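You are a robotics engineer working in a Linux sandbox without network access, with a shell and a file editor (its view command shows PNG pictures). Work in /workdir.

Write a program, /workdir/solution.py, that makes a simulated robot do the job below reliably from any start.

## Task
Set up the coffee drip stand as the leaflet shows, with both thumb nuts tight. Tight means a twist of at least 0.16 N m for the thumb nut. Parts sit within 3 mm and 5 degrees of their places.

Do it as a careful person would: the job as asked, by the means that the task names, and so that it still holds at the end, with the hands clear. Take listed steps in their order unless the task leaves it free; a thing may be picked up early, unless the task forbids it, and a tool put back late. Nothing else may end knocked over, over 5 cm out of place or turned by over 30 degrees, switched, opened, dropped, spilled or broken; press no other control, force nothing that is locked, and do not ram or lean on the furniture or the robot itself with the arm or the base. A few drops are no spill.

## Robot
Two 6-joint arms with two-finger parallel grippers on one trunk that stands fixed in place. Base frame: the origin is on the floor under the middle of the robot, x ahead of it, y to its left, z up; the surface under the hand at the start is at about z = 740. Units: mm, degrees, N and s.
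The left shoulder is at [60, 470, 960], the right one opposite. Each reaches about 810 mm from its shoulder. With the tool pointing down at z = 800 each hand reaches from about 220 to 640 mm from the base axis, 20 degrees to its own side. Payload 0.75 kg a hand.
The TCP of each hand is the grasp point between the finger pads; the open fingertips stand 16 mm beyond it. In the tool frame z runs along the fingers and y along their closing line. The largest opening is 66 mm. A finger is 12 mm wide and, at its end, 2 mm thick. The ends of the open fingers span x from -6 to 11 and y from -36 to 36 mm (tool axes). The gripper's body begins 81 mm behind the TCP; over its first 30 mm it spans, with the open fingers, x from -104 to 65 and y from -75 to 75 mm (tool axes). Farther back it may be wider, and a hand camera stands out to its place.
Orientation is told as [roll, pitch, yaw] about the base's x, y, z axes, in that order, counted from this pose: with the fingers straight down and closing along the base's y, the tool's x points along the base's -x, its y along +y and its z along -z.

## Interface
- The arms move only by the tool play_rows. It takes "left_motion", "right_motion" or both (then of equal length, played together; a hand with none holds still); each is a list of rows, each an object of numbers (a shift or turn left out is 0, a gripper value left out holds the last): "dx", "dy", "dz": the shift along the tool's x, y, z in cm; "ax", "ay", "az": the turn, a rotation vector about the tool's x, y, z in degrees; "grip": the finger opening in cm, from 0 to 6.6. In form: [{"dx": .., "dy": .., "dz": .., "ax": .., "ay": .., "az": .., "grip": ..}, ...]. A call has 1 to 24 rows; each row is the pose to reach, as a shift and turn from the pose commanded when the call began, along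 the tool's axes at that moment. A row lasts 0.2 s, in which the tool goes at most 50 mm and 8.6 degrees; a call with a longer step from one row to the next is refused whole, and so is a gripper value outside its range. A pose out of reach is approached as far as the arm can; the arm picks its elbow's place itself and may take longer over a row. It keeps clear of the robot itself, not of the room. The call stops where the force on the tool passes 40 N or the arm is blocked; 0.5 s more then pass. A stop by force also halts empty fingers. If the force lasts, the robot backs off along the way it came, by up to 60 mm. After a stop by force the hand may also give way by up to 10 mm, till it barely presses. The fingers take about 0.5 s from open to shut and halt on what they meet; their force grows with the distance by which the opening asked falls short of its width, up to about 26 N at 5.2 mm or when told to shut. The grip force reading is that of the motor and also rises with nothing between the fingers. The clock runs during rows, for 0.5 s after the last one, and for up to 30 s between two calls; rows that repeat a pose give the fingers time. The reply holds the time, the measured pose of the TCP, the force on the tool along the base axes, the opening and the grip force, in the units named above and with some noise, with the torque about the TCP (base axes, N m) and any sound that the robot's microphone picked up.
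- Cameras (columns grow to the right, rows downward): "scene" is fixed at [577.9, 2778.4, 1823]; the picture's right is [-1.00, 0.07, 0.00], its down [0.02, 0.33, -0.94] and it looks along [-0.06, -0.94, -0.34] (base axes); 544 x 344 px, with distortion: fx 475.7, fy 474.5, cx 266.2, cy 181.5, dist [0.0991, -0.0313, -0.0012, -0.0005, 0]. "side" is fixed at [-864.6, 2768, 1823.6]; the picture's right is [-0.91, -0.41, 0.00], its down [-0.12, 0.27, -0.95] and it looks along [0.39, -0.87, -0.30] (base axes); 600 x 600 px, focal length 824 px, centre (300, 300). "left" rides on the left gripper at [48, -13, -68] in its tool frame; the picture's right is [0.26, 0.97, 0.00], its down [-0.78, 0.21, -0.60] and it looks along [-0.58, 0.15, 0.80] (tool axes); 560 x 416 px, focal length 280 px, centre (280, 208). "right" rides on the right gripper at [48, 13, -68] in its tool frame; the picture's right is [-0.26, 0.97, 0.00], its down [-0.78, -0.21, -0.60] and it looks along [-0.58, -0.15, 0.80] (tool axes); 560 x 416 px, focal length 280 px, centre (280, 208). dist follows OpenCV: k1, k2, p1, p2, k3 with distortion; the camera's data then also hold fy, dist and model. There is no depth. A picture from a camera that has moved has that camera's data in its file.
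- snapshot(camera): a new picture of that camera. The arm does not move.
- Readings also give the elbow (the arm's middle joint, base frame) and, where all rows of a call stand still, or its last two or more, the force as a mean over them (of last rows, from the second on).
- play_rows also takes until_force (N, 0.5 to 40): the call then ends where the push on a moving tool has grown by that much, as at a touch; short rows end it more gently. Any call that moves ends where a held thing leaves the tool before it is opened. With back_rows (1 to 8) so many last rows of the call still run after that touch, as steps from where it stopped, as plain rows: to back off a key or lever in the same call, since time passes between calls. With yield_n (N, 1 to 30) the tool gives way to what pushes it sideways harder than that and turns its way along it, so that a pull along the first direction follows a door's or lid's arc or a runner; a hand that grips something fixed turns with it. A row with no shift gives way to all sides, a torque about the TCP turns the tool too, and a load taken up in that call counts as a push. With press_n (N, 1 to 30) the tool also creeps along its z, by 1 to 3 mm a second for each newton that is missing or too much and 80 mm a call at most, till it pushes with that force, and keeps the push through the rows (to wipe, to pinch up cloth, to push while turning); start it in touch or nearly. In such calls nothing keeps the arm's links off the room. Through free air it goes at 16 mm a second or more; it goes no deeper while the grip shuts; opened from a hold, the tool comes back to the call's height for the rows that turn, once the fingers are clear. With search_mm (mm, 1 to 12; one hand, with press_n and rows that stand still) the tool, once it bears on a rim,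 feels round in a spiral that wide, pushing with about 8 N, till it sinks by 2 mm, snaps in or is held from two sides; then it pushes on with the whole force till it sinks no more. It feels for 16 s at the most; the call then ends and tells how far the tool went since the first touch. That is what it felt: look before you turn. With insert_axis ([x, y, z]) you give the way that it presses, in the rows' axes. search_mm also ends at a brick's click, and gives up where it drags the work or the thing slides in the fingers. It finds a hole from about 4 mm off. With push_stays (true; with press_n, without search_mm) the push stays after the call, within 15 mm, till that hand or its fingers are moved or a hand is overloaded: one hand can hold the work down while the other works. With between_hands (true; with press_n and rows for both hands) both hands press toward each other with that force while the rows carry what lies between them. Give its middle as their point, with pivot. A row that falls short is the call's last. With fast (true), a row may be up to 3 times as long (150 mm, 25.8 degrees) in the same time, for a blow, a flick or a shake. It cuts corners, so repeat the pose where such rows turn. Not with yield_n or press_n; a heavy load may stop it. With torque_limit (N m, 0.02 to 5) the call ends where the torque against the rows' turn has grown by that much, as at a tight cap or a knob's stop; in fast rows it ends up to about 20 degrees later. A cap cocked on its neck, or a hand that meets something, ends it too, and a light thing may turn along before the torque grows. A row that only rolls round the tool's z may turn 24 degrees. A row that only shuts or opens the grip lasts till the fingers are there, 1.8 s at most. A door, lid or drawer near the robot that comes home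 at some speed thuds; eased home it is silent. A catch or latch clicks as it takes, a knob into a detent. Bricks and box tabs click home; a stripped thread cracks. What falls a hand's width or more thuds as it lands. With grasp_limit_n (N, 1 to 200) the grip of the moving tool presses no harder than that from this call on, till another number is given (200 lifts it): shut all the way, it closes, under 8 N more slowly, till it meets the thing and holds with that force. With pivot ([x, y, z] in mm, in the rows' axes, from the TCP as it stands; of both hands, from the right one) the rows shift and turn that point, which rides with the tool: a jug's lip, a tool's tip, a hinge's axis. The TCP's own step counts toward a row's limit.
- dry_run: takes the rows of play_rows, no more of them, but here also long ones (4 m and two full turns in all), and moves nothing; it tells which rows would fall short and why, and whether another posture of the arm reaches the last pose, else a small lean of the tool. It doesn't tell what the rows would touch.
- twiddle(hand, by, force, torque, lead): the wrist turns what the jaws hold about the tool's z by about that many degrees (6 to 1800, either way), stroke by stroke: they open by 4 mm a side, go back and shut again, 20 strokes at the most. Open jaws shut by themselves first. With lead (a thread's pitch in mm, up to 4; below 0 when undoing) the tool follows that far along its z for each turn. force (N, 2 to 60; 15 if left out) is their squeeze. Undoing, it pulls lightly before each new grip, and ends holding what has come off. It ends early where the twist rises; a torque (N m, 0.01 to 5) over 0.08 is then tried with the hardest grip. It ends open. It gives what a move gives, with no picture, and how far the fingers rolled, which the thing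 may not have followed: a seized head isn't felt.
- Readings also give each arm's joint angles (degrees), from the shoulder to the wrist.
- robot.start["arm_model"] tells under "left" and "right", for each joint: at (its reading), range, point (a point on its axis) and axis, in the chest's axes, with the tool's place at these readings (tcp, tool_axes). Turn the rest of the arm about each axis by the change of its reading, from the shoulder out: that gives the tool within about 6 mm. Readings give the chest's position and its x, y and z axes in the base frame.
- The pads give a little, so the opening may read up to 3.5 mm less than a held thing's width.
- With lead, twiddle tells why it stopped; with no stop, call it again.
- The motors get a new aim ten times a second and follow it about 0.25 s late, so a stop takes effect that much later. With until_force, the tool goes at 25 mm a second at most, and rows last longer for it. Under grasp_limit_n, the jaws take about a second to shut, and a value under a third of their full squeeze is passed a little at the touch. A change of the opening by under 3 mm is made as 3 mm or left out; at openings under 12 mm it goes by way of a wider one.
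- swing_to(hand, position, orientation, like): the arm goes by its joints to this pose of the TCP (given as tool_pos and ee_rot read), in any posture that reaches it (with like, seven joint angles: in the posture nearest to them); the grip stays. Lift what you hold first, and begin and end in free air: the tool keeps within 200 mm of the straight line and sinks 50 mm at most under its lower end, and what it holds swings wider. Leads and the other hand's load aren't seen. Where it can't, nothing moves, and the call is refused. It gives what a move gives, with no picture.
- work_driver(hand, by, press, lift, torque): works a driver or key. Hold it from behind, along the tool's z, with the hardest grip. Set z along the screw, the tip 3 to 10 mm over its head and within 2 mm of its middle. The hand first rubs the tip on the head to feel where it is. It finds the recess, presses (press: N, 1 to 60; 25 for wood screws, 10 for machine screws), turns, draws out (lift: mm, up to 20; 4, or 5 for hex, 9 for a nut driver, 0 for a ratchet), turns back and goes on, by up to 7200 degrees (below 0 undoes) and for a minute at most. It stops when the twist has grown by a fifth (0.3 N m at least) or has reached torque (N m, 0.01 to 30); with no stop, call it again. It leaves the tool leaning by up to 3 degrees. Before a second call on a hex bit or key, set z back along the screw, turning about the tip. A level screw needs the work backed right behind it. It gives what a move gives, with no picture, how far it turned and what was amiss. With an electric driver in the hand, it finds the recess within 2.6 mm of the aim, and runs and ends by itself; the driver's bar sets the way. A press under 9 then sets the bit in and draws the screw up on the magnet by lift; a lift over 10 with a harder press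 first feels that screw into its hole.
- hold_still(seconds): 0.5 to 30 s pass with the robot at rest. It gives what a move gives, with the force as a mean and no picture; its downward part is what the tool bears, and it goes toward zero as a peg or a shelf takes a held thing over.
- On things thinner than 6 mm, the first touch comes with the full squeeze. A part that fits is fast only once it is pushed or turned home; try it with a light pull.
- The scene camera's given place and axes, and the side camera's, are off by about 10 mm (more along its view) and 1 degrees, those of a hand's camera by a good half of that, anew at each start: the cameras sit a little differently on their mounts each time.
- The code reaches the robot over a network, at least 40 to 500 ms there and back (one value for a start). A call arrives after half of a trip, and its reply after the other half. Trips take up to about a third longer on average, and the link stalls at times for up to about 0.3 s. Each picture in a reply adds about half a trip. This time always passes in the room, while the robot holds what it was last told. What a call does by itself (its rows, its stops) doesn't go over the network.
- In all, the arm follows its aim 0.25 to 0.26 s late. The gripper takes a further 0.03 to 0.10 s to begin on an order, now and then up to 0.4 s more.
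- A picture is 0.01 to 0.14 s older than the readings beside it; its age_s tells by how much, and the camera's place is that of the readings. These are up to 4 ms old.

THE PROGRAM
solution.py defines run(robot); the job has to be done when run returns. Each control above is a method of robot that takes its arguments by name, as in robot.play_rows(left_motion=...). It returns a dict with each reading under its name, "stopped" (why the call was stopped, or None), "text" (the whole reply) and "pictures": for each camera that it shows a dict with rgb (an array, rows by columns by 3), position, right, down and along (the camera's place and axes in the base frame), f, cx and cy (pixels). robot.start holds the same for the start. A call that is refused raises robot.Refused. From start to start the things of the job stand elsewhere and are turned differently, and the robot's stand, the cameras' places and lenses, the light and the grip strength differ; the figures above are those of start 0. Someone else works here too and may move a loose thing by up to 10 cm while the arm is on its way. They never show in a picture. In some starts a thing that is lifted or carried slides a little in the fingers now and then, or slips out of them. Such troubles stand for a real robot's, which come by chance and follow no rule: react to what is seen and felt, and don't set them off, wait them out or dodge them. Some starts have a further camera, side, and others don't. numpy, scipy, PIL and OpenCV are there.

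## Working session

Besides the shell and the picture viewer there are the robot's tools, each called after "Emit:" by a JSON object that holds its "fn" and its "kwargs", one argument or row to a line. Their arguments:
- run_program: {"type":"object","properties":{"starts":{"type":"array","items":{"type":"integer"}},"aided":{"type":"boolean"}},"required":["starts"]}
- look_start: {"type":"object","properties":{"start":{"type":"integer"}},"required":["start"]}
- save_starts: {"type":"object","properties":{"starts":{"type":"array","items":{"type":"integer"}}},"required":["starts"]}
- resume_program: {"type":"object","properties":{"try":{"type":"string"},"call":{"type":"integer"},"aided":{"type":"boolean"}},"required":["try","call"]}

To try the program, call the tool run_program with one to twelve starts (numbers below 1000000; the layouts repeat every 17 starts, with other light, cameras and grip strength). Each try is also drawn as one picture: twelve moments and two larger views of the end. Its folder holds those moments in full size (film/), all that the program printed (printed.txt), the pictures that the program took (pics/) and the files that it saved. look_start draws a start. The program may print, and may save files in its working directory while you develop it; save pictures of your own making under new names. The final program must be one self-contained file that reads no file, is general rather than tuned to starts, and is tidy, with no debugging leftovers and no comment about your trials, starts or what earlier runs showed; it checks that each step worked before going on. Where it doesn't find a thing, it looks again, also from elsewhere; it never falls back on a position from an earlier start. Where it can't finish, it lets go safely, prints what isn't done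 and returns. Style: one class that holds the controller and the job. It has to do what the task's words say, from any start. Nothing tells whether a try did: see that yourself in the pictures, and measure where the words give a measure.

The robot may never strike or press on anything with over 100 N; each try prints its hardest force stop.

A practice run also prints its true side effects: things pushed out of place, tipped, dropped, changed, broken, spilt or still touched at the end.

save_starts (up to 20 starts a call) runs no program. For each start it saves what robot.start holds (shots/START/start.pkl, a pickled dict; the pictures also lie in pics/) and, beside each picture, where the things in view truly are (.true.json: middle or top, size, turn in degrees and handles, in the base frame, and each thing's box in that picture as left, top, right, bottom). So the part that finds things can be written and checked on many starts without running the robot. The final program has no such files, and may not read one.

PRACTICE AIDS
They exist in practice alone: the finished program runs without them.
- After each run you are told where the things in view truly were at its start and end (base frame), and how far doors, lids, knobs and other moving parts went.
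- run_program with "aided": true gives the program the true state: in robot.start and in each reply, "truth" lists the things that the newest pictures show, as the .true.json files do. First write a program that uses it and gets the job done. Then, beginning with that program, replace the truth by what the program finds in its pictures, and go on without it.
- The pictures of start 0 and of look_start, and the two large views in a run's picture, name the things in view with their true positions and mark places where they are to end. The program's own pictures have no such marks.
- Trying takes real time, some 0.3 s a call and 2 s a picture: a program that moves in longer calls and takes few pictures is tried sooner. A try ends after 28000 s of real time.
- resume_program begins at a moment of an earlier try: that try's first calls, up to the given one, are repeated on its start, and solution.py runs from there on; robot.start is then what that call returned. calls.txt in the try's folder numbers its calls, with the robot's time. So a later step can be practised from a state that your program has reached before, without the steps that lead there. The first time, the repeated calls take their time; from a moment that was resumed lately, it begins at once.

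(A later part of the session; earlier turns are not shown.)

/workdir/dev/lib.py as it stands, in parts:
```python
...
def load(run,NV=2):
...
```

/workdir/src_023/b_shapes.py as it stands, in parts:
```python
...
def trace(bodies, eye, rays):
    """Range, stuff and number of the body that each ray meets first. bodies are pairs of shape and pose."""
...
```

```bash
cd /workdir; awk '$1>=440 && $1<=900' runs/023_start108/log.txt | grep -v '^ *[0-9]* *[0-9]* *settle' | cut -c1-220 | head -230
```

```text
 440   803   rub 0 [ 0.7  0.2  1.4 -0.2 -0.1  0.3] F [-7.4, 7.8, -2.4] | off [ 0.8 -0.   1.2] tilt 0.2 sd 0.43
 441   804   grip 23 -> 23.1 f0.0 moved [ 0.4 -0.6  1.9]
 444   808   look l base:0.64 ?post:0.72 
 446   809   look r base:0.70 ?post:0.62 
 446   809   end off [ 0.4 -0.2 -0. ] tilt 0.2
 446   809 STATE bridge
 446   809 cpu 87 wall 1249
 446   809   plan cpu 3.5
 446   809 TAKE disc right  cost 17.6 at [ 449.7 -233.6  747.8] tilt 0 grip [ 0.4  0.2 31. ] rel 0 lean 0 heading -60
 451   826   look r base:0.65 ?disc:0.79 
 454   830   look r ?disc:0.86 
 456   833   grip 0 -> 12.6 f33.0 moved [0.3 0.1 0.2]
 457   835 PUT disc right [ 520.1 -224.5  748. ] STAGED
 459   836   look r base:0.51 *disc:0.85 | hand disc [-0.4 -0.1 -0.  -0.  -0.3  0.2] | off [-67.4  -7.   50.6] tilt 1.0 sd 0.65
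 463   842   look r base:0.67 *disc:0.80 | hand disc [-0.3 -0.1  0.  -0.  -0.1  0.2] | off [ 0.8 -1.5 14.7] tilt 0.1 sd 0.53
 465   845   rub 0 [ 0.8  1.2  2.3  0.1 -0.3  0.2] F [2.0, 1.4, 1.8] | off [ 1.1  1.2 -0.2] tilt 0.4 sd 0.53
 466   846   grip 21 -> 20.4 f0.1 moved [ 0.1 -0.   0.1]
 467   848   end off [ 1.2  1.2 -0. ] tilt 0.0
 467   848   plan cpu 1.3
 467   848 TAKE bridge right  cost 13.6 at [465.8 -33.1 755.5] tilt 0 grip [  0.  -78.9   6.6] rel 45 lean 45 heading 90
 471   859   look r base:0.70 ?brid:0.73 
 474   862   look r base:0.72 ?brid:0.81 
 477   867   grip 0 -> 57.6 f32.6 moved [0.1 0.1 0.2]
 478   869 PUT bridge right [607.9 -32.5 895.9] 
 480   870   look r base:0.73 *brid:0.42 post:0.71 | hand bridge [ 0.1  0.2 -0.2  0.2  0.1 -0. ] | off [-143.3   -1.6 -111.5] tilt 0.6 sd 1.01
 487   884   look r *brid:0.46 | hand bridge [-1.6 -0.2 -1.4  0.4 -1.3 -0. ] | off [-3.8 -1.4 27.9] tilt 1.8 sd 1.25
 487   884   vantage 1.25->0.72 cpu 0.7 [ 518.6  -14.5 1021. ]
 490   891   look l *brid:0.78 post:0.60 post:0.47 | hand bridge [-1.6 -0.2 -1.5  0.5 -1.3 -0. ] | off [-3.2 -1.3 27.7] tilt 1.8 sd 0.71
 490   891   vantage 0.71->0.59 cpu 0.7 [578.2 141.2 991.8]
 491   894   end off [-9.3 -2.6 24.1] tilt 4.9
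 491   894 SETBACK RuntimeError('the bridge cannot be seated as it is held')
 492   894   grip 66 -> 65.7 f0.0 moved [ 0.  -0.  -0.1]
 492   894 PUT bridge right [466.  -33.2 755.9] STAGED
 494   896   look r *brid:0.39 | hand bridge [-1.6 -0.2 -1.5  0.5 -1.3 -0. ] | off [132.4  -2.  164. ] tilt 4.9 sd 6.45
 499   909   look r base:0.79 *brid:0.50 | hand bridge [-2.8 -0.2 -3.1  0.6 -2.8 -0.4] | off [-2.5 -2.3 14.3] tilt 1.1 sd 1.91
 501   912   rub 0 [ 1.   1.   2.5  0.3 -0.2  0.1] F [3.3, 1.7, -1.9] | off [0.9 1.1 0.4] tilt 0.4 sd 1.91
 502   914   grip 66 -> 66.0 f0.0 moved [-1.  -0.2 -0.2]
 503   916   end off [-0.3  0.8  0. ] tilt 0.0
 503   916   plan cpu 1.5
 503   916 TAKE bridge right  cost 13.1 at [466.  -31.8 755.9] tilt 0 grip [  0.  -76.1   3.8] rel 45 lean 45 heading 90
 506   920   look r base:0.71 ?brid:0.72 
 510   925   look r base:0.77 ?brid:0.75 
 512   929   grip 0 -> 57.6 f33.1 moved [-0.3 -0.6 -0.1]
 513   931 PUT bridge right [607.7 -32.6 895.8] 
 515   932   look r base:0.75 *brid:0.45 post:0.70 | hand bridge [ 0.1  0.4 -0.6  0.1 -0.  -0.3] | off [-144.2    1.  -108. ] tilt 0.3 sd 1.06
 518   939   look r *brid:0.46 | hand bridge [ 0.1  0.2 -0.5  0.2 -0.  -0.4] | off [-1.1 -2.7 40.7] tilt 1.6 sd 1.39
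 518   939   vantage 1.39->0.75 cpu 0.8 [ 517.1   54.5 1075.1]
 521   945   look l base:0.61 *brid:0.75 post:0.51 post:0.87 | hand bridge [ 0.1  0.1 -0.5  0.3  0.  -0.4] | off [-0.9 -3.  40.4] tilt 1.6 sd 0.71
 521   945   vantage 0.71->0.61 cpu 0.8 [ 567.8  101.9 1019.7]
 526   954   rub 0 [-2.2 -0.5 -9.6  0.   1.  -0.1] F [-3.8, -1.0, -3.6] | off [-2.3 -0.5  6.4] tilt 1.0 sd 0.71
 527   956   rub 0 [-0.1 -0.4  2.2  0.2 -0.3  0.1] F [-6.6, -2.7, -1.4] | off [-1.7 -0.4  1. ] tilt 0.4 sd 0.71
 528   957   grip 66 -> 66.0 f0.1 moved [0.1 0.1 0.1]
 531   960   look r ?brid:0.70 post:0.41 
 533   961   look l base:0.56 ?brid:0.83 post:0.64 post:0.63 
 533   961   end off [-0.7 -0.1  0.3] tilt 0.1
 533   961 STATE nut
 533   961 cpu 101 wall 1501
 533   961   plan cpu 2.3
 533   961 TAKE nut left  cost 7.7 at [397.2 149.3 752.4] tilt 86 grip [-0.  -0.7 11.1] rel 52 lean 33 heading 5
 538   978   look l ?nut:0.18 
 538   978   FORGET nut [397.2 149.3 752.4] misfits 2
 538   978 SETBACK RuntimeError('the nut is not where it was')
 539   979   grip 52 -> 51.6 f0.1 moved [ 0.6 -0.  -0.1]
 541   982   grip 66 -> 66.0 f0.0 moved [0. 0. 0.]
 545   991   look l base:0.69 
 545   991   EXAMINE nut [407.4 149.7 750.1] tilt 39
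 548   995   look l base:0.54 
 551  1000   look l base:0.62 
 554  1005   look l base:0.51 
 554  1005   adopt nut 0.43 [404.2 152.  744.2] tilt 31
 554  1005   SOUGHT nut missing 1->0 cpu 4
 554  1005   plan cpu 3.3
 554  1005 TAKE nut left  cost 4.4 at [498.1 154.6 747.2] tilt 0 grip [ 0.6  0.  10.6] rel 8 lean 8 heading -90
 557  1018   look l base:0.59 ?nut:0.68 
 560  1021   look l base:0.63 ?nut:0.82 
 565  1029   grip 0 -> 26.4 f33.6 moved [ 0.9 -0.3  0.3]
 566  1030 PUT nut left [443.7  22.5 748. ] STAGED
 568  1032   look l base:0.59 *nut:0.41 | hand nut [-0.4  1.3 -0.1 -0.5 -0.3  0.1] | off [ 54.2 131.7  11.7] tilt 0.2 sd 0.99
 572  1038   look l base:0.55 *nut:0.39 | hand nut [-0.4  1.3 -0.1 -0.5 -0.3  0.1] | off [ 1.4 -0.1 14.4] tilt 0.3 sd 1.21
 573  1040   rub 0 [ 1.3  0.4  2.7  0.1  0.  -0. ] F [-2.2, 2.8, 0.2] | off [1.2 0.4 0.2] tilt 0.1 sd 1.21
 574  1041   grip 34 -> 34.5 f0.1 moved [ 0.3 -0.8  0.7]
 575  1043   end off [ 1.6 -0.5  0. ] tilt 0.0
 575  1043   plan cpu 0.6
 575  1043 TAKE nut left  cost 0.6 at [404.2 152.  744.2] tilt 31 grip [ 0.3 -0.6 10.8] rel 30 lean 10 heading -0
 579  1052   look l base:0.59 ?nut:0.27 
 579  1052   FORGET nut [404.2 152.  744.2] misfits 0
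 579  1052 SETBACK RuntimeError('the nut is not where it was')
 580  1053   grip 51 -> 51.3 f0.1 moved [ 0.1 -0.   0.1]
 581  1054   grip 66 -> 66.0 f0.1 moved [0. 0. 0.]
 584  1058   look l base:0.64 
 584  1058   EXAMINE nut [408.4 149.4 746. ] tilt 34
 587  1062   look l base:0.57 
 590  1067   look l base:0.55 
 593  1071   look l base:0.47 
 593  1071   adopt nut 0.46 [404.  150.  745.1] tilt 31
 593  1071   SOUGHT nut missing 1->0 cpu 4
 593  1071   plan cpu 0.6
 593  1071 TAKE nut left  cost 1.7 at [404.  150.  745.1] tilt 31 grip [-0.  -0.7 10.8] rel 30 lean 1 heading 2
 596  1078   look l base:0.38 ?nut:0.27 
 599  1081   look l base:0.24 ?nut:0.44 
 602  1086   grip 0 -> 26.1 f33.0 moved [-0.  -0.4  0. ]
 603  1087 PUT nut left [608.1  97.6 914.3] 
 605  1088   look l *nut:0.23 | hand nut [-0.1 -0.6 -0.1  0.1 -0.   0.1] | off [-204.3   50.9 -156.8] tilt 29.8 sd 1.64
 609  1096   look l post:0.56 *nut:0.19 | hand nut [-0.1 -0.6 -0.1  0.1 -0.   0.1] | off [ 0.4  0.5 21.7] tilt 0.2 sd 1.83
 609  1096   vantage 1.83->1.83 cpu 0.4 [ 533.3  -19.3 1024.9]
 613  1103   rub 0 [ 1.8 -1.  10.5 -0.7 -0.9 -0.1] F [9.2, -7.3, 8.5] | off [ 2.1 -1.3  8.1] tilt 1.1 sd 1.84
 615  1110   rub 1.5 [ 3.1 -0.2 10.5 -0.4 -0.8  0.2] F [-6.0, 4.5, 0.7] | off [ 3.4 -0.3  8.1] tilt 0.9 sd 1.86
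 617  1117   rub 3.0 [ 3.3 -1.4 10.4 -0.7 -1.   0.1] F [-3.4, 1.4, 3.3] | off [ 3.6 -1.6  8. ] tilt 1.2 sd 1.93
 619  1124   rub 4.5 [ 2.3 -0.7 10.3 -0.6 -0.8 -0. ] F [7.4, -5.3, 8.0] | off [ 2.5 -0.9  7.9] tilt 1.0 sd 2.07
 622  1127   look l post:0.62 *nut:0.18 | hand nut [-0.1 -0.6 -0.1  0.1 -0.   0.1] | off [ 3.  -1.3 23.1] tilt 1.1 sd 2.75
 622  1127   vantage 2.75->2.74 cpu 0.4 [ 550.1  -19.9 1037.7]
 626  1134   rub 0 [ 1.5 -1.3 10.6 -0.7 -0.9 -0. ] F [5.3, -4.5, 4.3] | off [ 1.8 -1.5  8.2] tilt 1.2 sd 2.75
 628  1141   rub 1.5 [ 2.7 -0.2 10.2 -0.7 -1.1  0.1] F [2.5, -1.6, 3.2] | off [ 3.  -0.4  7.8] tilt 1.3 sd 2.76
 630  1148   rub 3.0 [ 2.4 -0.8 10.2 -0.7 -0.9 -0. ] F [-5.9, 3.1, 1.5] | off [ 2.7 -1.   7.8] tilt 1.1 sd 2.81
 632  1155   rub 4.5 [ 0.6 -0.2 10.5 -0.5 -0.8 -0.1] F [-7.4, 4.8, -0.1] | off [ 0.9 -0.4  8.1] tilt 1.0 sd 2.91
 635  1157   look l post:0.52 *nut:0.28 | hand nut [-0.1 -0.6 -0.1  0.1 -0.   0.1] | off [ 1.3 -0.6 22.2] tilt 1.0 sd 3.42
 635  1157   vantage 3.42->1.21 cpu 0.4 [575.7   0.2 985. ]
 638  1165   look r post:0.29 | hand nut [-0.1 -0.6 -0.1  0.1 -0.   0.1] | off [ 1.5 -0.9 24. ] tilt 1.1 sd 3.42
 638  1165   vantage 3.42->3.42 cpu 0.4 [ 577.5  -95.1 1018.7]
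 643  1173   rub 0 [ 1.3 -1.1 10.5 -0.7 -0.9 -0.1] F [2.7, -2.8, 4.5] | off [ 1.6 -1.3  8.1] tilt 1.1 sd 3.42
 645  1180   rub 1.5 [ 2.6 -0.3 10.1 -0.7 -1.4  0.1] F [9.1, -6.6, 7.7] | off [ 3.  -0.5  7.8] tilt 1.5 sd 3.43
 647  1187   rub 3.0 [ 1.5  1.5 10.6 -0.4 -0.7  0.2] F [-11.6, 7.6, -3.0] | off [1.8 1.4 8.2] tilt 0.8 sd 3.47
 649  1194   rub 4.5 [ 2.7 -1.1 10.2 -0.7 -1.1 -0. ] F [1.2, -0.2, 3.5] | off [ 3.  -1.3  7.8] tilt 1.3 sd 3.55
 650  1195   end off [ 4.  -1.5 26.6] tilt 1.7
 650  1195 SETBACK RuntimeError('the nut does not go in')
 650  1195 PUT nut left [442.  -23.9 748. ] STAGED
 652  1197   look l *nut:0.25 | hand nut [-0.1 -0.6 -0.1  0.1 -0.   0.1] | off [169.7 121.8 193. ] tilt 1.8 sd 4.00
 658  1212   look l base:0.67 *nut:0.25 | hand nut [-0.1 -0.6 -0.1  0.1  0.   0.1] | off [ 1.   1.5 10.8] tilt 0.3 sd 4.05
 658  1212   vantage 4.05->1.81 cpu 0.8 [344.7 -54.9 916.2]
 661  1219   look r base:0.56 *nut:0.23 | hand nut [-0.1 -0.6 -0.1  0.1  0.   0.1] | off [ 0.6  1.9 11.7] tilt 0.3 sd 4.02
 661  1219   vantage 4.02->1.67 cpu 0.8 [461.7 -93.8 850.7]
 665  1229   look r base:0.52 *nut:0.28 | hand nut [-0.1 -0.6 -0.1  0.1  0.   0.1] | off [ 0.6  1.2 12.9] tilt 0.2 sd 4.02
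 666  1231   rub 0 [ 1.8 -1.   4.7 -0.3 -0.4  0. ] F [-0.1, -1.2, -0.1] | off [ 1.9 -1.1  2.2] tilt 0.4 sd 4.02
 667  1232   grip 34 -> 34.2 f0.0 moved [-0.8  0.5 -1.9]
 668  1234   end off [ 0.9 -0.5  0. ] tilt 0.0
 669  1235   grip 66 -> 66.0 f0.1 moved [0. 0. 0.]
 669  1235   plan cpu 0.7
 669  1235 TAKE nut left  cost 0.9 at [443.  -25.4 748. ] tilt 0 grip [ 0.7  0.2 10.9] rel 38 lean 38 heading -3
 675  1252   look l base:0.61 ?nut:0.30 
 678  1255   look l base:0.90 ?nut:0.39 
 681  1260   grip 0 -> 14.7 f32.4 moved [-0.  -0.9  0.5]
 681  1260 SETBACK RuntimeError('the fingers missed the nut')
 682  1261   grip 25 -> 24.6 f0.1 moved [ 0.4 -0.   0.4]
 684  1264   grip 66 -> 66.0 f0.1 moved [0. 0. 0.]
 684  1264   plan cpu 0.8
 684  1264 TAKE nut left  cost 0.9 at [443.1 -25.5 748. ] tilt 0 grip [-0.  -0.7 10.9] rel 38 lean 38 heading -108
 688  1274   look l base:0.66 ?nut:0.21 
 688  1274   FORGET nut [443.1 -25.4 748. ] misfits 1
 688  1274 SETBACK RuntimeError('the nut is not where it was')
 689  1275   grip 52 -> 51.6 f0.1 moved [ 0.   0.2 -0. ]
 690  1276   grip 66 -> 66.0 f0.0 moved [0. 0. 0.]
 695  1288   look r base:0.68 
 695  1288   EXAMINE nut [442.4 -27.7 761.6] tilt 89
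 698  1292   look r base:0.61 
 701  1297   look r base:0.55 
 704  1301   look r base:0.55 
 704  1301   adopt nut 0.57 [442.  -35.8 761.6] tilt 90
 704  1301   SOUGHT nut missing 1->0 cpu 4
 704  1301   plan cpu 0.7
 704  1301 TAKE nut left  cost 1.3 at [442.  -35.8 761.6] tilt 90 grip [-0.  -0.7 11. ] rel 45 lean 45 heading 88
 708  1316   look l base:0.38 ?nut:0.73 
 711  1319   look l base:0.72 ?nut:0.72 
 713  1322   grip 0 -> 26.7 f33.0 moved [-0.3 -0.3  0.1]
 714  1324 PUT nut left [607.6  97.6 914.3] 
 716  1325   look l base:0.66 *nut:0.57 | hand nut [ 0.  -0.5  0.2  0.   0.1 -0. ] | off [-165.  -133.5 -136.3] tilt 90.1 sd 0.80
 722  1340   look l base:0.66 post:0.27 *nut:0.47 | hand nut [ 0.  -0.5  0.2 -0.  -0.  -0.1] | off [ 1.3  0.3 20.1] tilt 0.5 sd 1.04
 722  1340   vantage 1.04->0.63 cpu 0.4 [ 540.1   17.3 1032.7]
 725  1347   look r post:0.76 *nut:0.84 | hand nut [ 0.3 -0.5 -0.2  0.   0.1 -0.1] | off [ 0.7  0.4 21.1] tilt 0.4 sd 0.59
 725  1347   vantage 0.59->0.55 cpu 0.4 [ 561.   -16.5 1024.9]
 730  1354   rub 0 [ 1.3 -1.   2.5 -0.4 -0.3 -0. ] F [13.0, -4.9, 4.0] | off [ 1.4 -1.2 -0. ] tilt 0.5 sd 0.59
 731  1356   grip 35 -> 34.5 f0.0 moved [-0.3  0.1 -0.2]
 734  1359   look l base:0.61 post:0.71 ?nut:0.61 
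 736  1361   look r ?nut:0.81 
 736  1361   end off [ 0.3 -0.2 -0.1] tilt 0.1
 736  1361   plan cpu 0.4
 736  1361 TAKE nut right  cost 0.3 at [445.5  22.3 747.3] tilt 0 grip [-0.3  0.6 10.7] rel 22 lean 22 heading 6
 740  1371   look r base:0.67 ?nut:0.71 
 743  1374   look r base:0.66 ?nut:0.86 
 747  1380   grip 0 -> 26.4 f32.7 moved [-0.2  0.4  0.2]
 748  1382 PUT nut right [ 608.6 -163.1  914.4] 
 750  1383   look r base:0.65 *nut:0.85 | hand nut [-0.2  0.5 -0.  -0.2  0.1 -0.2] | off [-165.2  183.6 -159.5] tilt 1.6 sd 1.02
 751  1387 DROP nut 10/15 [ 563.5 -140.7  948.1] tilt 1
 752  1388   SOUND ['heard: thud']
 752  1388   grip 38 -> 38.4 f0.0 moved [0.  0.2 0.1]
 754  1390   grip 0 -> 0.0 f23.1 moved [0.4 0.5 0.6]
 754  1390   end off [-44.6  23.   34.4] tilt 1.0
 754  1390 SETBACK RuntimeError('practice drop of the nut')
 755  1391   grip 66 -> 65.7 f0.1 moved [ 0.   0.2 -0.2]
 755  1391   FORGET nut [ 564.  -140.   948.9] misfits 0
 756  1392   grip 13 -> 12.9 f0.1 moved [ 0.3 -0.5  3. ]
 759  1395   look r base:0.66 
 762  1399   look r base:0.67 
 765  1403   look r base:0.56 
 768  1407   look r base:0.59 
 771  1412   look r base:0.77 
 771  1412   EXAMINE nut [ 631.5 -137.6  915.4] tilt 81
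 774  1418   look r  
 777  1423   look r  
 780  1428   look r base:0.86 
 784  1439   look l base:0.67 
 788  1447   look r base:0.58 
 791  1452   look r base:0.57 
 795  1462   look l base:0.69 
 798  1468   look l base:0.55 
 802  1477   look r  
 806  1484   look l base:0.65 
 809  1488   look l base:0.72 
 812  1492   look l base:0.60 
 812  1492   SOUGHT nut missing 1->1 cpu 6
 814  1494   look r  
 816  1495   look l base:0.58 
 817  1498   vantage 1.13->0.45 cpu 1.8 [544.9 -91.1 911.7]
 820  1506   look r base:0.70 ?beak:0.67 
 824  1515   look l base:0.54 
 827  1519   look l base:0.41 
 830  1522   look l base:0.57 
 833  1526   look l base:0.60 
 836  1530   look l base:0.66 
 839  1534   look l base:0.68 
 843  1542   look r base:0.66 
 846  1546   look r  
 849  1550   look r base:0.73 
 852  1554   look r base:0.76 
 855  1557   look r base:0.64 
 855  1557   EXAMINE nut [ 633.6 -154.8  914.9] tilt 78
 858  1564   look r  
 861  1569   look r base:0.82 
 864  1574   look r base:0.89 
 867  1579   look r base:0.62 
 867  1579   EXAMINE nut [ 633.6 -154.8  914.9] tilt 78
```

```bash
cd /workdir; cat src/i_survey.py src/j_planning.py
```

```text
    # ------------------------------------------------------------ finding things

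    def best_views(self, views, shape, T):
        """The three views that show a pose best, and how much of it they show together."""
        spots = carry(T, shape.points[::8])
        seen = [project(view.lens, view.camera, spots) for view in views]
        shares = np.array([((depth > 15) & uncovered(view, pixels)).mean() for view, (pixels, depth) in zip(views, seen)])
        best = np.argsort(shares ** 3 / [norm(spots[0] - view.camera[:3, 3]) ** 2 for view in views])[:-4:-1]
        return [views[k] for k in best], shares[best].sum()

    def fit_guess(self, shape, T, views, others, patches):
        """Fits a part from a rough guess of its pose. The quality is marked down for wrong colours, scant sight and lack of a footing."""
        for size in (4, 1.5):
            about = swaying(shape, T, size)
            fit = align([(view, view.camera) for view in views[:1 if shape.radius > 90 else 3]], others + [(shape, T)], len(others), about @ about.T)
            T = fit.pose
            if fit.quality < .15:
                break
        fit.quality = (fit.quality - .3 * ramp(backing(patches, shape, T)[1], .25, .05)) * (fit.count > 15)
        if self.base:
            gap = abs(gaps([(FIXTURES, self.board), *others], carry(T, shape.points), 40).min()) - shape.radius / 20
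            on_counter = carry(inv(self.board) @ T, shape.middle)[X] > COUNTER_EDGE
            fit.quality *= ramp(self.best_views(views, shape, T)[1], .4, .8) * ramp(gap, 14, 5) * on_counter
        fit.shape, fit.merit = shape, (fit.quality - .3) * np.sqrt(fit.count)
        return fit

    def fit_best(self, groups, views, others):
        """The best fit from groups of guesses about one part, each a shape and its poses."""
        shape, T = groups[0][0], groups[0][1][0]
        views = self.best_views(views, shape, T)[0]
        patches = [colour_patch(view, others, carry(T, shape.middle), 1.25 * shape.radius + 20) for view in views]
        starts = [sorted(((*backing(patches, shape, T), shape, T) for T in poses), key=lambda start: -start[0]) for shape, poses in groups]
        starts.sort(key=lambda group: -group[0][0])
        fits = [self.fit_guess(shape, T, views, others, patches) for group in starts for total, mean, shape, T in group[:2]
                if total > .55 * starts[0][0][0] and mean > .05]
        if starts[0][0][1] > 0 and all(fit.quality < CLEAR_FIT for fit in fits):
            fits += [self.fit_guess(shape, climb(patches, shape, T), views, others, patches) for (*_, shape, T), *_ in starts[:3]]
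        return max(fits, key=lambda fit: fit.merit, default=Record(quality=0))

    def guesses_at(self, kind, key, point, yaw):
        """All the ways in which a part may rest on what lies under a point."""
        eye = point + 50 * UP
        floor = eye[Z] - min(trace(self.obstacles(), eye, -UP[None])[0][0], 150)
        tilts = (0, 18, *RESTS[kind]) if kind in RESTS else (0, 10, 25) if self.base else (0,)
        return ([(SHAPES[kind], guesses(SHAPES[kind], key, tilt, point, yaw, floor)) for tilt in tilts]
                + [(IN_HOLDER[kind], guesses(IN_HOLDER[kind], key, 0, point, yaw, floor)) for name in IN_HOLDER if name == kind])

    def find(self, kind, views, count=1, hints=(), least=GOOD_FIT):
        """Fits of parts of a kind that the views show and the map lacks, best first. Hints are poses to try as well."""
        shape, known, fits, found = SHAPES[kind], self.bodies(), [], []
        weights = [unexplained(view, known, GUISES[kind][0].colour) for view in views]
        levels = [(WORKTOP, BOARD_Z)] + [(ON_BRIDGE, bridge.pose[Z, 3] + 12) for bridge in self.parts('bridge') if bridge.placed]
        for region, level in levels:
            for guise in GUISES[kind]:
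                for score, point, yaw in colour_seeds(guise, views, weights, self.board[:2, 3], region, level, count + 3):
                    clear = [(fit.shape, fit.pose) for fit in fits if fit.quality > CLEAR_FIT]
                    if score > .1 and len(clear) < count:
                        fits.append(self.fit_best(self.guesses_at(kind, guise.key, point, yaw), views, known + clear))
        fits += [self.fit_best([(shape, [T])], views, known) for T in hints]
        for fit in sorted((fit for fit in fits if fit.quality > least), key=lambda fit: -fit.quality):
            taken = [other.pose for other in found + self.parts(kind)]
            if all(norm((fit.pose - T)[:3] @ [*shape.middle, 1]) > 1.4 * shape.high[X] for T in taken):
                found.append(fit)
        return found[:count]

    def view_of(self, arm, point, heading, distance=340):
        """Takes a picture of a point from above, as nearly along a heading and from a distance as there is room for."""
        lean, aside, farther = np.reshape(np.meshgrid(range(-5, 60, 5), range(-60, 61, 20), (0, 40, 80, 130)), (3, -1))
        T = viewing_pose(arm.mount, np.array(point, float), distance + farther, (heading + aside) * DEG, lean * DEG)
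        cost = strain(self.joints_for(arm, T)) + self.pose_cost(arm, T, OPEN, self.obstacles(), extra=20)
        if np.isfinite(cost.min()):
            self.travel(arm, T[(cost + (lean / 20) ** 2 + (aside / 10) ** 2 + farther / 15).argmin()], OPEN)
        return self.snap(arm)

    def glance(self, place, aside, distance):
        """Takes a picture of a place with the nearer hand, and corrects the map by it."""
        arm = self.arms[int(place[Y] < 0)]
        self.park(self.other(arm))
        x, y, _ = place - shoulder(arm.side)
        view = self.view_of(arm, place, np.arctan2(y, x) / DEG + aside + self.dice.uniform(-20, 20), distance)
        self.absorb(view)
        return view

    def look(self, arm, suspect=None):
        """Takes a picture and corrects the map by it. Gives how well the suspect fits, or None if it is out of view."""
        view = self.snap(arm)
        fits = self.absorb(view, suspect=suspect)
        for thing in self.loose_parts():
            if id(thing) in fits and not thing.holder and self.prominence(view, thing) > .06:
                thing.misfits = (thing.misfits + 1) * (fits[id(thing)] < .25)
        return fits.get(id(suspect))

    def first_views(self, arm):
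        """Looks at the middle of the counter until the camera's place on the hand and the stand's base are known."""
        views = []
        for x, y, heading in ((510, -20, -25), (400, 50, -5), (560, 120, 0), (480, -90, -40), (620, 0, -30)):
            views.append(self.view_of(arm, [x, y * arm.side, BOARD_Z], heading * arm.side))
            if len(views) > 1:
                arm.mount, quality = fit_mount(views, arm.mount)
                for view in views:
                    self.absorb(view, [])
                    for fit in [] if self.things else self.find('base', [view]):
                        if fit.quality > .55:
                            self.base = self.add_thing('base', pose([*fit.pose[:2, 3], BOARD_Z]), spread([12, 12, .3], [.02, .02, 1.5]))
                if self.things and quality > .65:
                    break
        if not self.things:
            raise RuntimeError("the stand's base is not in sight")
        for view in views:
            self.absorb(view)
        self.board = self.base.pose
        return views

    def survey(self):
        """Maps the base and all loose parts. Those that lean are marked for a closer look."""
        views = []
        for arm in self.arms:
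            self.park(arm)
        for arm in self.arms:
            views += self.first_views(arm)
            for x, y, heading in SIGHTS:
                views.append(self.view_of(arm, carry(self.base.pose, np.array([x, y * arm.side, 0])), heading * arm.side))
                self.absorb(views[-1])
            self.park(arm)
        self.board = self.base.pose
        for kind in COUNTS:
            self.adopt(kind, self.find(kind, views, self.missing(kind)), views)
        for thing in self.loose_parts():
            thing.misfits = 2 * (tilt_of(thing.pose) > 8 * DEG)

    def parts(self, kind):
        return [thing for thing in self.things if thing.kind == kind]

    def examine(self, kind, T):
        """Looks at a likely part closely from several sides, and adds it to the map if it is there."""
        shape = SHAPES[kind]
        views = [self.glance(carry(T, shape.middle), aside, 160 + 1.5 * shape.radius) for aside in (-40, 0, 40)]
        self.adopt(kind, self.find(kind, views, 1, [T]), views)

    def seek(self, kind, hints=()):
        """Looks for the parts of a kind that the map lacks: where one was last, then all over the counter."""
        places, views = [carry(self.board, np.array([x, y * side, 0])) for side in (1, -1) for x, y, _ in [*SIGHTS, (-120, 40, 0)]], []
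        if kind in self.lost:
            near, hints = carry(self.lost[kind], SHAPES[kind].middle), [self.lost[kind], *hints]
            places = [near, near, *sorted(places, key=lambda place: norm(place - near))]
        for place in places:
            if self.missing(kind):
                views.append(self.glance(place, 0, 300))
                for fit in self.find(kind, views[-3:], self.missing(kind), hints, .3):
                    self.examine(kind, fit.pose)
        self.lost.pop(kind, None)

    def missing(self, kind):
        return COUNTS[kind] - len(self.parts(kind))

    def review(self):
        """Finds again what has been lost, and what the pictures no longer show where the map has it."""
        for kind in list(self.lost):
            self.seek(kind)
        for thing in self.loose_parts():
            if thing.misfits > 1:
                self.forget(thing)
                self.seek(thing.kind)

    def adopt(self, kind, fits, views):
        """Adds parts to the map, with what they stand in."""
        things = [self.add_thing(kind, fit.pose, spread(4, 4)) for fit in fits]
        for thing, fit in zip(things, fits):
            if fit.shape is not thing.shape and len(self.parts(HOLDERS[kind])) < COUNTS[kind]:
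                holder = self.add_thing(HOLDERS[kind], fit.pose, spread(20, 20))
                self.pin(holder, fit.pose, spread(.6, [.6, .6, 2]), thing)
        for view in views:
            self.absorb(view, things)
        for thing in things:
            self.bed(thing)
        return things

    def bed(self, thing):
        """Takes in that a part on the board, away from its edges, lies in one of its ways of resting."""
        tilt, hinge = tilt_of(thing.pose), unit(np.cross(UP, thing.pose[:3, Z]))
        miss = min((rest * DEG - tilt for rest in (0, *RESTS.get(thing.kind, ()))), key=abs)
        middle = pose(carry(thing.pose, thing.shape.middle))
        T = nudge(middle, np.r_[0, 0, 0, miss * hinge]) @ inv(middle) @ thing.pose
        height = carry(T, thing.shape.points)[:, Z].min() - BOARD_Z - RAILS[Z] * (thing.kind == 'bridge')
        inside = beyond_board(carry(inv(self.board), middle[:3, 3])) < -6
        if inside and abs(height) < 10 and abs(miss) < np.clip(320 / thing.shape.radius, 5, 20) * DEG:
            self.pin(thing, shifted(T, -height * UP), spread([1e3, 1e3, .3], [.4, .4, 1e3]), self.base)

    # ------------------------------------------------------------ planning

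    def other(self, arm):
        return self.arms[arm is self.arms[0]]

    def obstacles(self, but=None):
        """The robot's body, the furniture and all things that stand by themselves."""
        standing = [(thing.shape, thing.pose) for thing in self.things if not thing.holder and thing is not but]
        return [(BODY, pose()), (FIXTURES, self.board), *standing]

    def pose_cost(self, arm, T, width, bodies, load=None, extra=0., mind_other=False, spare=0.):
        """The cost of tool poses by how near the arm comes to anything; infinite where it would touch."""
        centres, radii, wanted = arm_balls(arm.side, T, width, load)
        reach = radii + wanted + extra
        gap = gaps(bodies, centres, reach)
        if mind_other:
            other = self.other(arm)
            balls = arm_balls(other.side, self.tool(other), other.width, other.load)
            near = np.flatnonzero(norm(centres[:, ::6, None] - balls[0][::4]).min((1, 2)) < 250)
            gap[near] = np.minimum(gap[near], ball_gaps(centres[near], balls))
        inside = (radii + 10 - gaps([(LEAFLET, self.board @ LEAFLET_PLACE)], centres, radii + 10)).max(-1)
        return crowding(((gap - radii + spare) / (wanted + extra)).min(-1)) + (inside / 20) ** 2

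    def holding_costs(self, arm, thing, T, width, room, own=(), chosen=False):
        """The cost of each tool pose for taking or leaving a part, with the fingers opening by room on each side.

        Margins shrink for a pose that has been chosen already, and after setbacks. Poses that failed cost more."""
        cost, fit = np.full(T.shape[:-2], np.inf), T[..., Z, Z] < .4
        if fit.any():
            stations = T[fit], shifted(T[fit], rise_of(thing.kind) * UP), backed(T[fit], 50)
            cost[fit] = np.max([strain(self.joints_for(arm, at), (not chosen) * .7 * DEG) for at in stations], 0)
        for failed in self.shunned:
            cost += 2 * ramp(norm(norm((T - failed) * [60, 60, 60, 1])), 40, 0)
        width, worst, bodies = np.broadcast_to(width, cost.shape), np.zeros(cost.shape), self.obstacles(thing)
        spare = .4 * min(self.setbacks, 4) + 1.5 * chosen
        for way, opening, more in [(way, opened(width, room), own) for way in (0, 12, 25, 50)] + [(0, width + 2, ())]:
            fit = np.isfinite(cost + worst)
            if fit.any():
                worst[fit] = np.maximum(worst[fit], self.pose_cost(arm, backed(T[fit], way), opening[fit], [*bodies, *more], spare=spare))
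        return cost + worst

    def blocked(self, arm, thing, T, width, room):
        return np.isinf(self.holding_costs(arm, thing, T[None], width, room, chosen=True)[0])

    def grip_costs(self, thing, W, room, wanted):
        """The cost for each arm of each wanted grip, in each turn of the part's symmetry, with the part at W."""
        grips = GRIPS[thing.kind]
        costs = np.full((2, len(grips.cost), len(grips.spins)), np.inf)
        for arm, cost, rows in zip(self.arms, costs, map(np.flatnonzero, wanted)):
            T = W @ grips.spins @ grips.pose[rows, None]
            cost[rows] = self.holding_costs(arm, thing, T, grips.width[rows, None], room, [(thing.shape, W)])
        return costs

    def way_costs(self, arm, ways, width):
        """The cost of ways through the air, each given by its stops as joint readings. A load is kept low and over the counter."""
        lengths = norm(np.diff(forward(arm.side, ways)[..., :3, 3], axis=1)) + 150 * norm(np.diff(ways, axis=1))
        counts = np.int32(lengths.max(0) / 28) + 1
        q = np.concatenate([np.linspace(ways[:, k], ways[:, k + 1], count + 1, axis=1)[:, 1:] for k, count in enumerate(counts)], 1)
        T = self.tool(arm, q.reshape(-1, 6))
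        near = np.minimum(self.pose_cost(arm, T, width, self.obstacles(), arm.load, 25, True), 200).reshape(len(ways), -1)
        x, _, z = carry(inv(self.board), T[:, :3, 3]).T
        risk = bool(arm.load) * (z / 600 + 2 * ramp(x, COUNTER_EDGE + 50, COUNTER_EDGE)).reshape(near.shape)
        return ((.2 + near ** 2 + risk) * np.repeat(lengths / counts, counts, 1)).sum(1) / 30, near.max(1)

    def find_way(self, arm, goal, width):
        """The best of many ways to a tool pose that rise and draw in at both ends."""
        ends = np.array([self.tool(arm), goal])
        inward = unit((shoulder(arm.side) - ends[:, :3, 3]) * [1, 1, 0])
        for count, scale in ((24, 1), (80, 1.7)):
            draws = self.dice.random((count, 2, 2, 1)) * np.linspace(0, scale, count)[:, None, None, None] ** .5
            stops = self.joints_for(arm, shifted(ends, 180 * draws[:, :, 0] * UP + 130 * draws[:, :, 1] * inward))
            stops = stops[np.isfinite(strain(stops).sum(1)) | (np.arange(count) == 0)]
            ways = np.concatenate([np.tile(arm.q, (len(stops), 1, 1)), stops, np.tile(self.joints_for(arm, goal), (len(stops), 1, 1))], 1)
            cost, worst = self.way_costs(arm, ways, width)
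            if worst[cost.argmin()] < 4:
                break
        if worst[cost.argmin()] > 100:
            raise RuntimeError('there is no free way for the %s arm' % arm.name)
        return ways[cost.argmin(), 1:]

    def standoff(self, arm, T, width):
        """The tool drawn back from a grip until it is clear of things."""
        ways = np.arange(50, 140, 15.)
        poses = backed(T, ways)
        cost = strain(self.joints_for(arm, poses)) + self.pose_cost(arm, poses, width, self.obstacles(), extra=15) + ways / 60
        return poses[cost.argmin()]
```

```bash
cd /workdir; ls runs/023_start108 | head -30; python3 dev/show.py 023_start108 771 774 777 780 858 861 -raw -n 3
```

```text
before_beaker.pkl
before_bridge.pkl
before_brush.pkl
before_cup.pkl
before_disc.pkl
before_end.pkl
before_grid.pkl
before_lid.pkl
before_nut.pkl
before_pan.pkl
before_post.pkl
calls.txt
film
film.png
log.txt
pics
printed.txt
solution.py
trace.pkl
```

View /workdir/v/a.png

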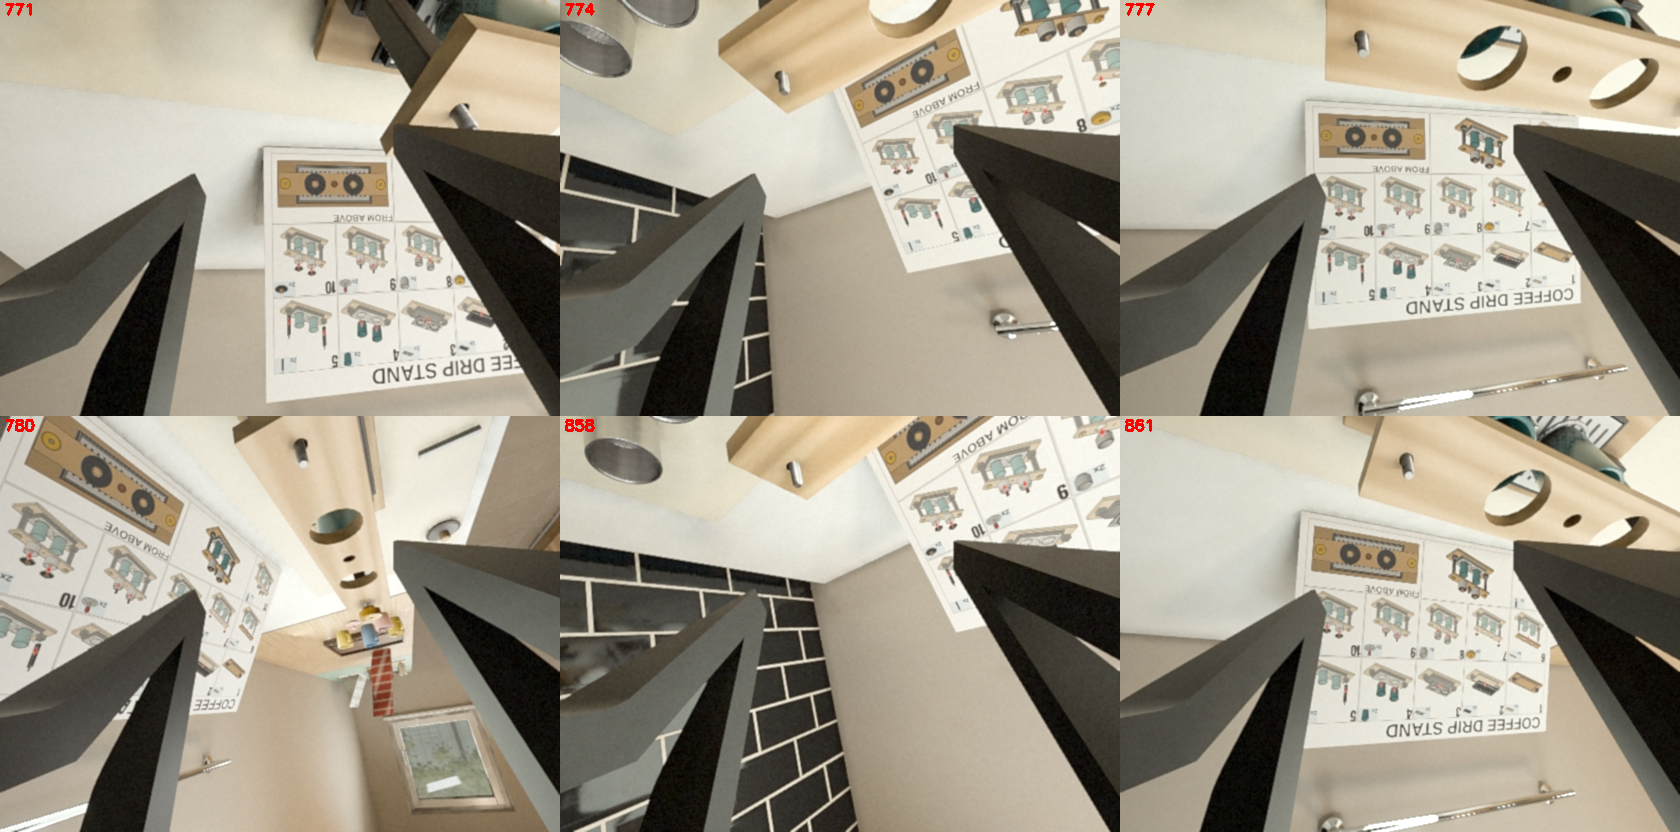

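```bash
cd /workdir; cat > dev/truthof.py <<'E'
"""usage: truthof.py run kindword [from to]"""
import pickle,sys,glob
run=glob.glob(f'/workdir/runs/{sys.argv[1]}*')[0]; S=pickle.load(open(run+'/trace.pkl','rb'))['shots']
a,b=(int(sys.argv[3]),int(sys.argv[4])) if len(sys.argv)>3 else (0,1e9)
last={}
for s in S:
    if a<=s['call']<=b and s['truth']:
        T=s['truth']
        if isinstance(T,dict): T=T.get('things',T)
        for t in T:
            if sys.argv[2] in t['name']:
                p=t.get('middle') or t.get('top'); key=t['name']
                txt=str([round(v) for v in p])+str(t.get('size'))
                if last.get(key)!=txt: print(s['call'],s['arm'],key,p,t.get('size'),t.get('box'))
                last[key]=txt
E
python3 dev/truthof.py 023_start108 nut 0 3000 | head -70
```

```text
Traceback (most recent call last):
  File "/workdir/dev/truthof.py", line 13, in <module>
    txt=str([round(v) for v in p])+str(t.get('size'))
                               ^
TypeError: 'NoneType' object is not iterable
```

```bash
cd /workdir; python3 -c "
import pickle
S=pickle.load(open('runs/023_start108/trace.pkl','rb'))['shots']
print(S[200]['truth'][:3])"; cat runs/023_start108/printed.txt | tail -30 | cut -c1-1500
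```

```text
[{'name': 'drip pan', 'centre': [611.0, -34.0, 775.0], 'size': [196.0, 90.0, 18.0], 'yaw': -90.0, 'tilt': 0, 'foot_top_z': [766.0, 784.0]}, {'name': 'drip grid', 'centre': [611.0, -35.0, 788.0], 'size': [188.0, 82.0, 36.0], 'yaw': -90.0, 'tilt': 0, 'foot_top_z': [770.0, 806.0]}, {'name': 'stand bridge', 'centre': [609.0, -35.0, 902.0], 'size': [296.0, 58.0, 12.0], 'yaw': -90.0, 'tilt': 0, 'foot_top_z': [896.0, 908.0]}]
Not done: brush. The reason: the disc is not in its seat.
4045 calls 6826s drops ['pan', 'post', 'nut', 'cup', 'disc']; FAILED brush; FAILED lid; FAILED disc; FAILED cup; FAILED nut; 79
```

```bash
cd /workdir; sed -i "s/p=t.get('middle') or t.get('top')/p=t.get('centre')/; s/t.get('size'),t.get('box'))/t.get('tilt'))/; s/+str(t.get('size'))//" dev/truthof.py; python3 dev/truthof.py 023_start108 nut 0 3000 | awk '{k=$3$4$5$6$7$8; if(!(k in s)){s[k]=1; print}}' | head -70
```

```text
5 left thumb nut [501.0, 152.0, 755.0] 0
5 left thumb nut [413.0, 148.0, 753.0] 59
184 right thumb nut [413.0, 148.0, 753.0] 58
220 right thumb nut [413.0, 148.0, 752.0] 58
412 right thumb nut [413.0, 148.0, 752.0] 57
499 right thumb nut [413.0, 148.0, 752.0] 56
568 left thumb nut [501.0, 153.0, 768.0] 0
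572 left thumb nut [448.0, 21.0, 771.0] 0
579 left thumb nut [448.0, 20.0, 755.0] 0
605 left thumb nut [415.0, 147.0, 767.0] 56
609 left thumb nut [613.0, 94.0, 947.0] 85
622 left thumb nut [615.0, 93.0, 949.0] 86
635 left thumb nut [613.0, 94.0, 948.0] 86
638 right thumb nut [613.0, 94.0, 949.0] 86
652 left thumb nut [616.0, 93.0, 952.0] 87
658 left thumb nut [445.0, -28.0, 770.0] 85
661 right thumb nut [444.0, -28.0, 771.0] 85
665 right thumb nut [445.0, -28.0, 772.0] 85
675 left thumb nut [446.0, -29.0, 762.0] 90
688 left thumb nut [445.0, -29.0, 762.0] 90
716 left thumb nut [445.0, -30.0, 779.0] 90
722 left thumb nut [611.0, 96.0, 942.0] 0
725 right thumb nut [611.0, 95.0, 943.0] 0
734 left thumb nut [610.0, 95.0, 922.0] 0
750 right thumb nut [446.0, 19.0, 763.0] 1
759 right thumb nut [566.0, -144.0, 776.0] 38
```

```bash
cd /workdir; python3 dev/show.py 023_start108 759 762 765 768 788 791 -raw -n 3
```

```text
(no output)
```

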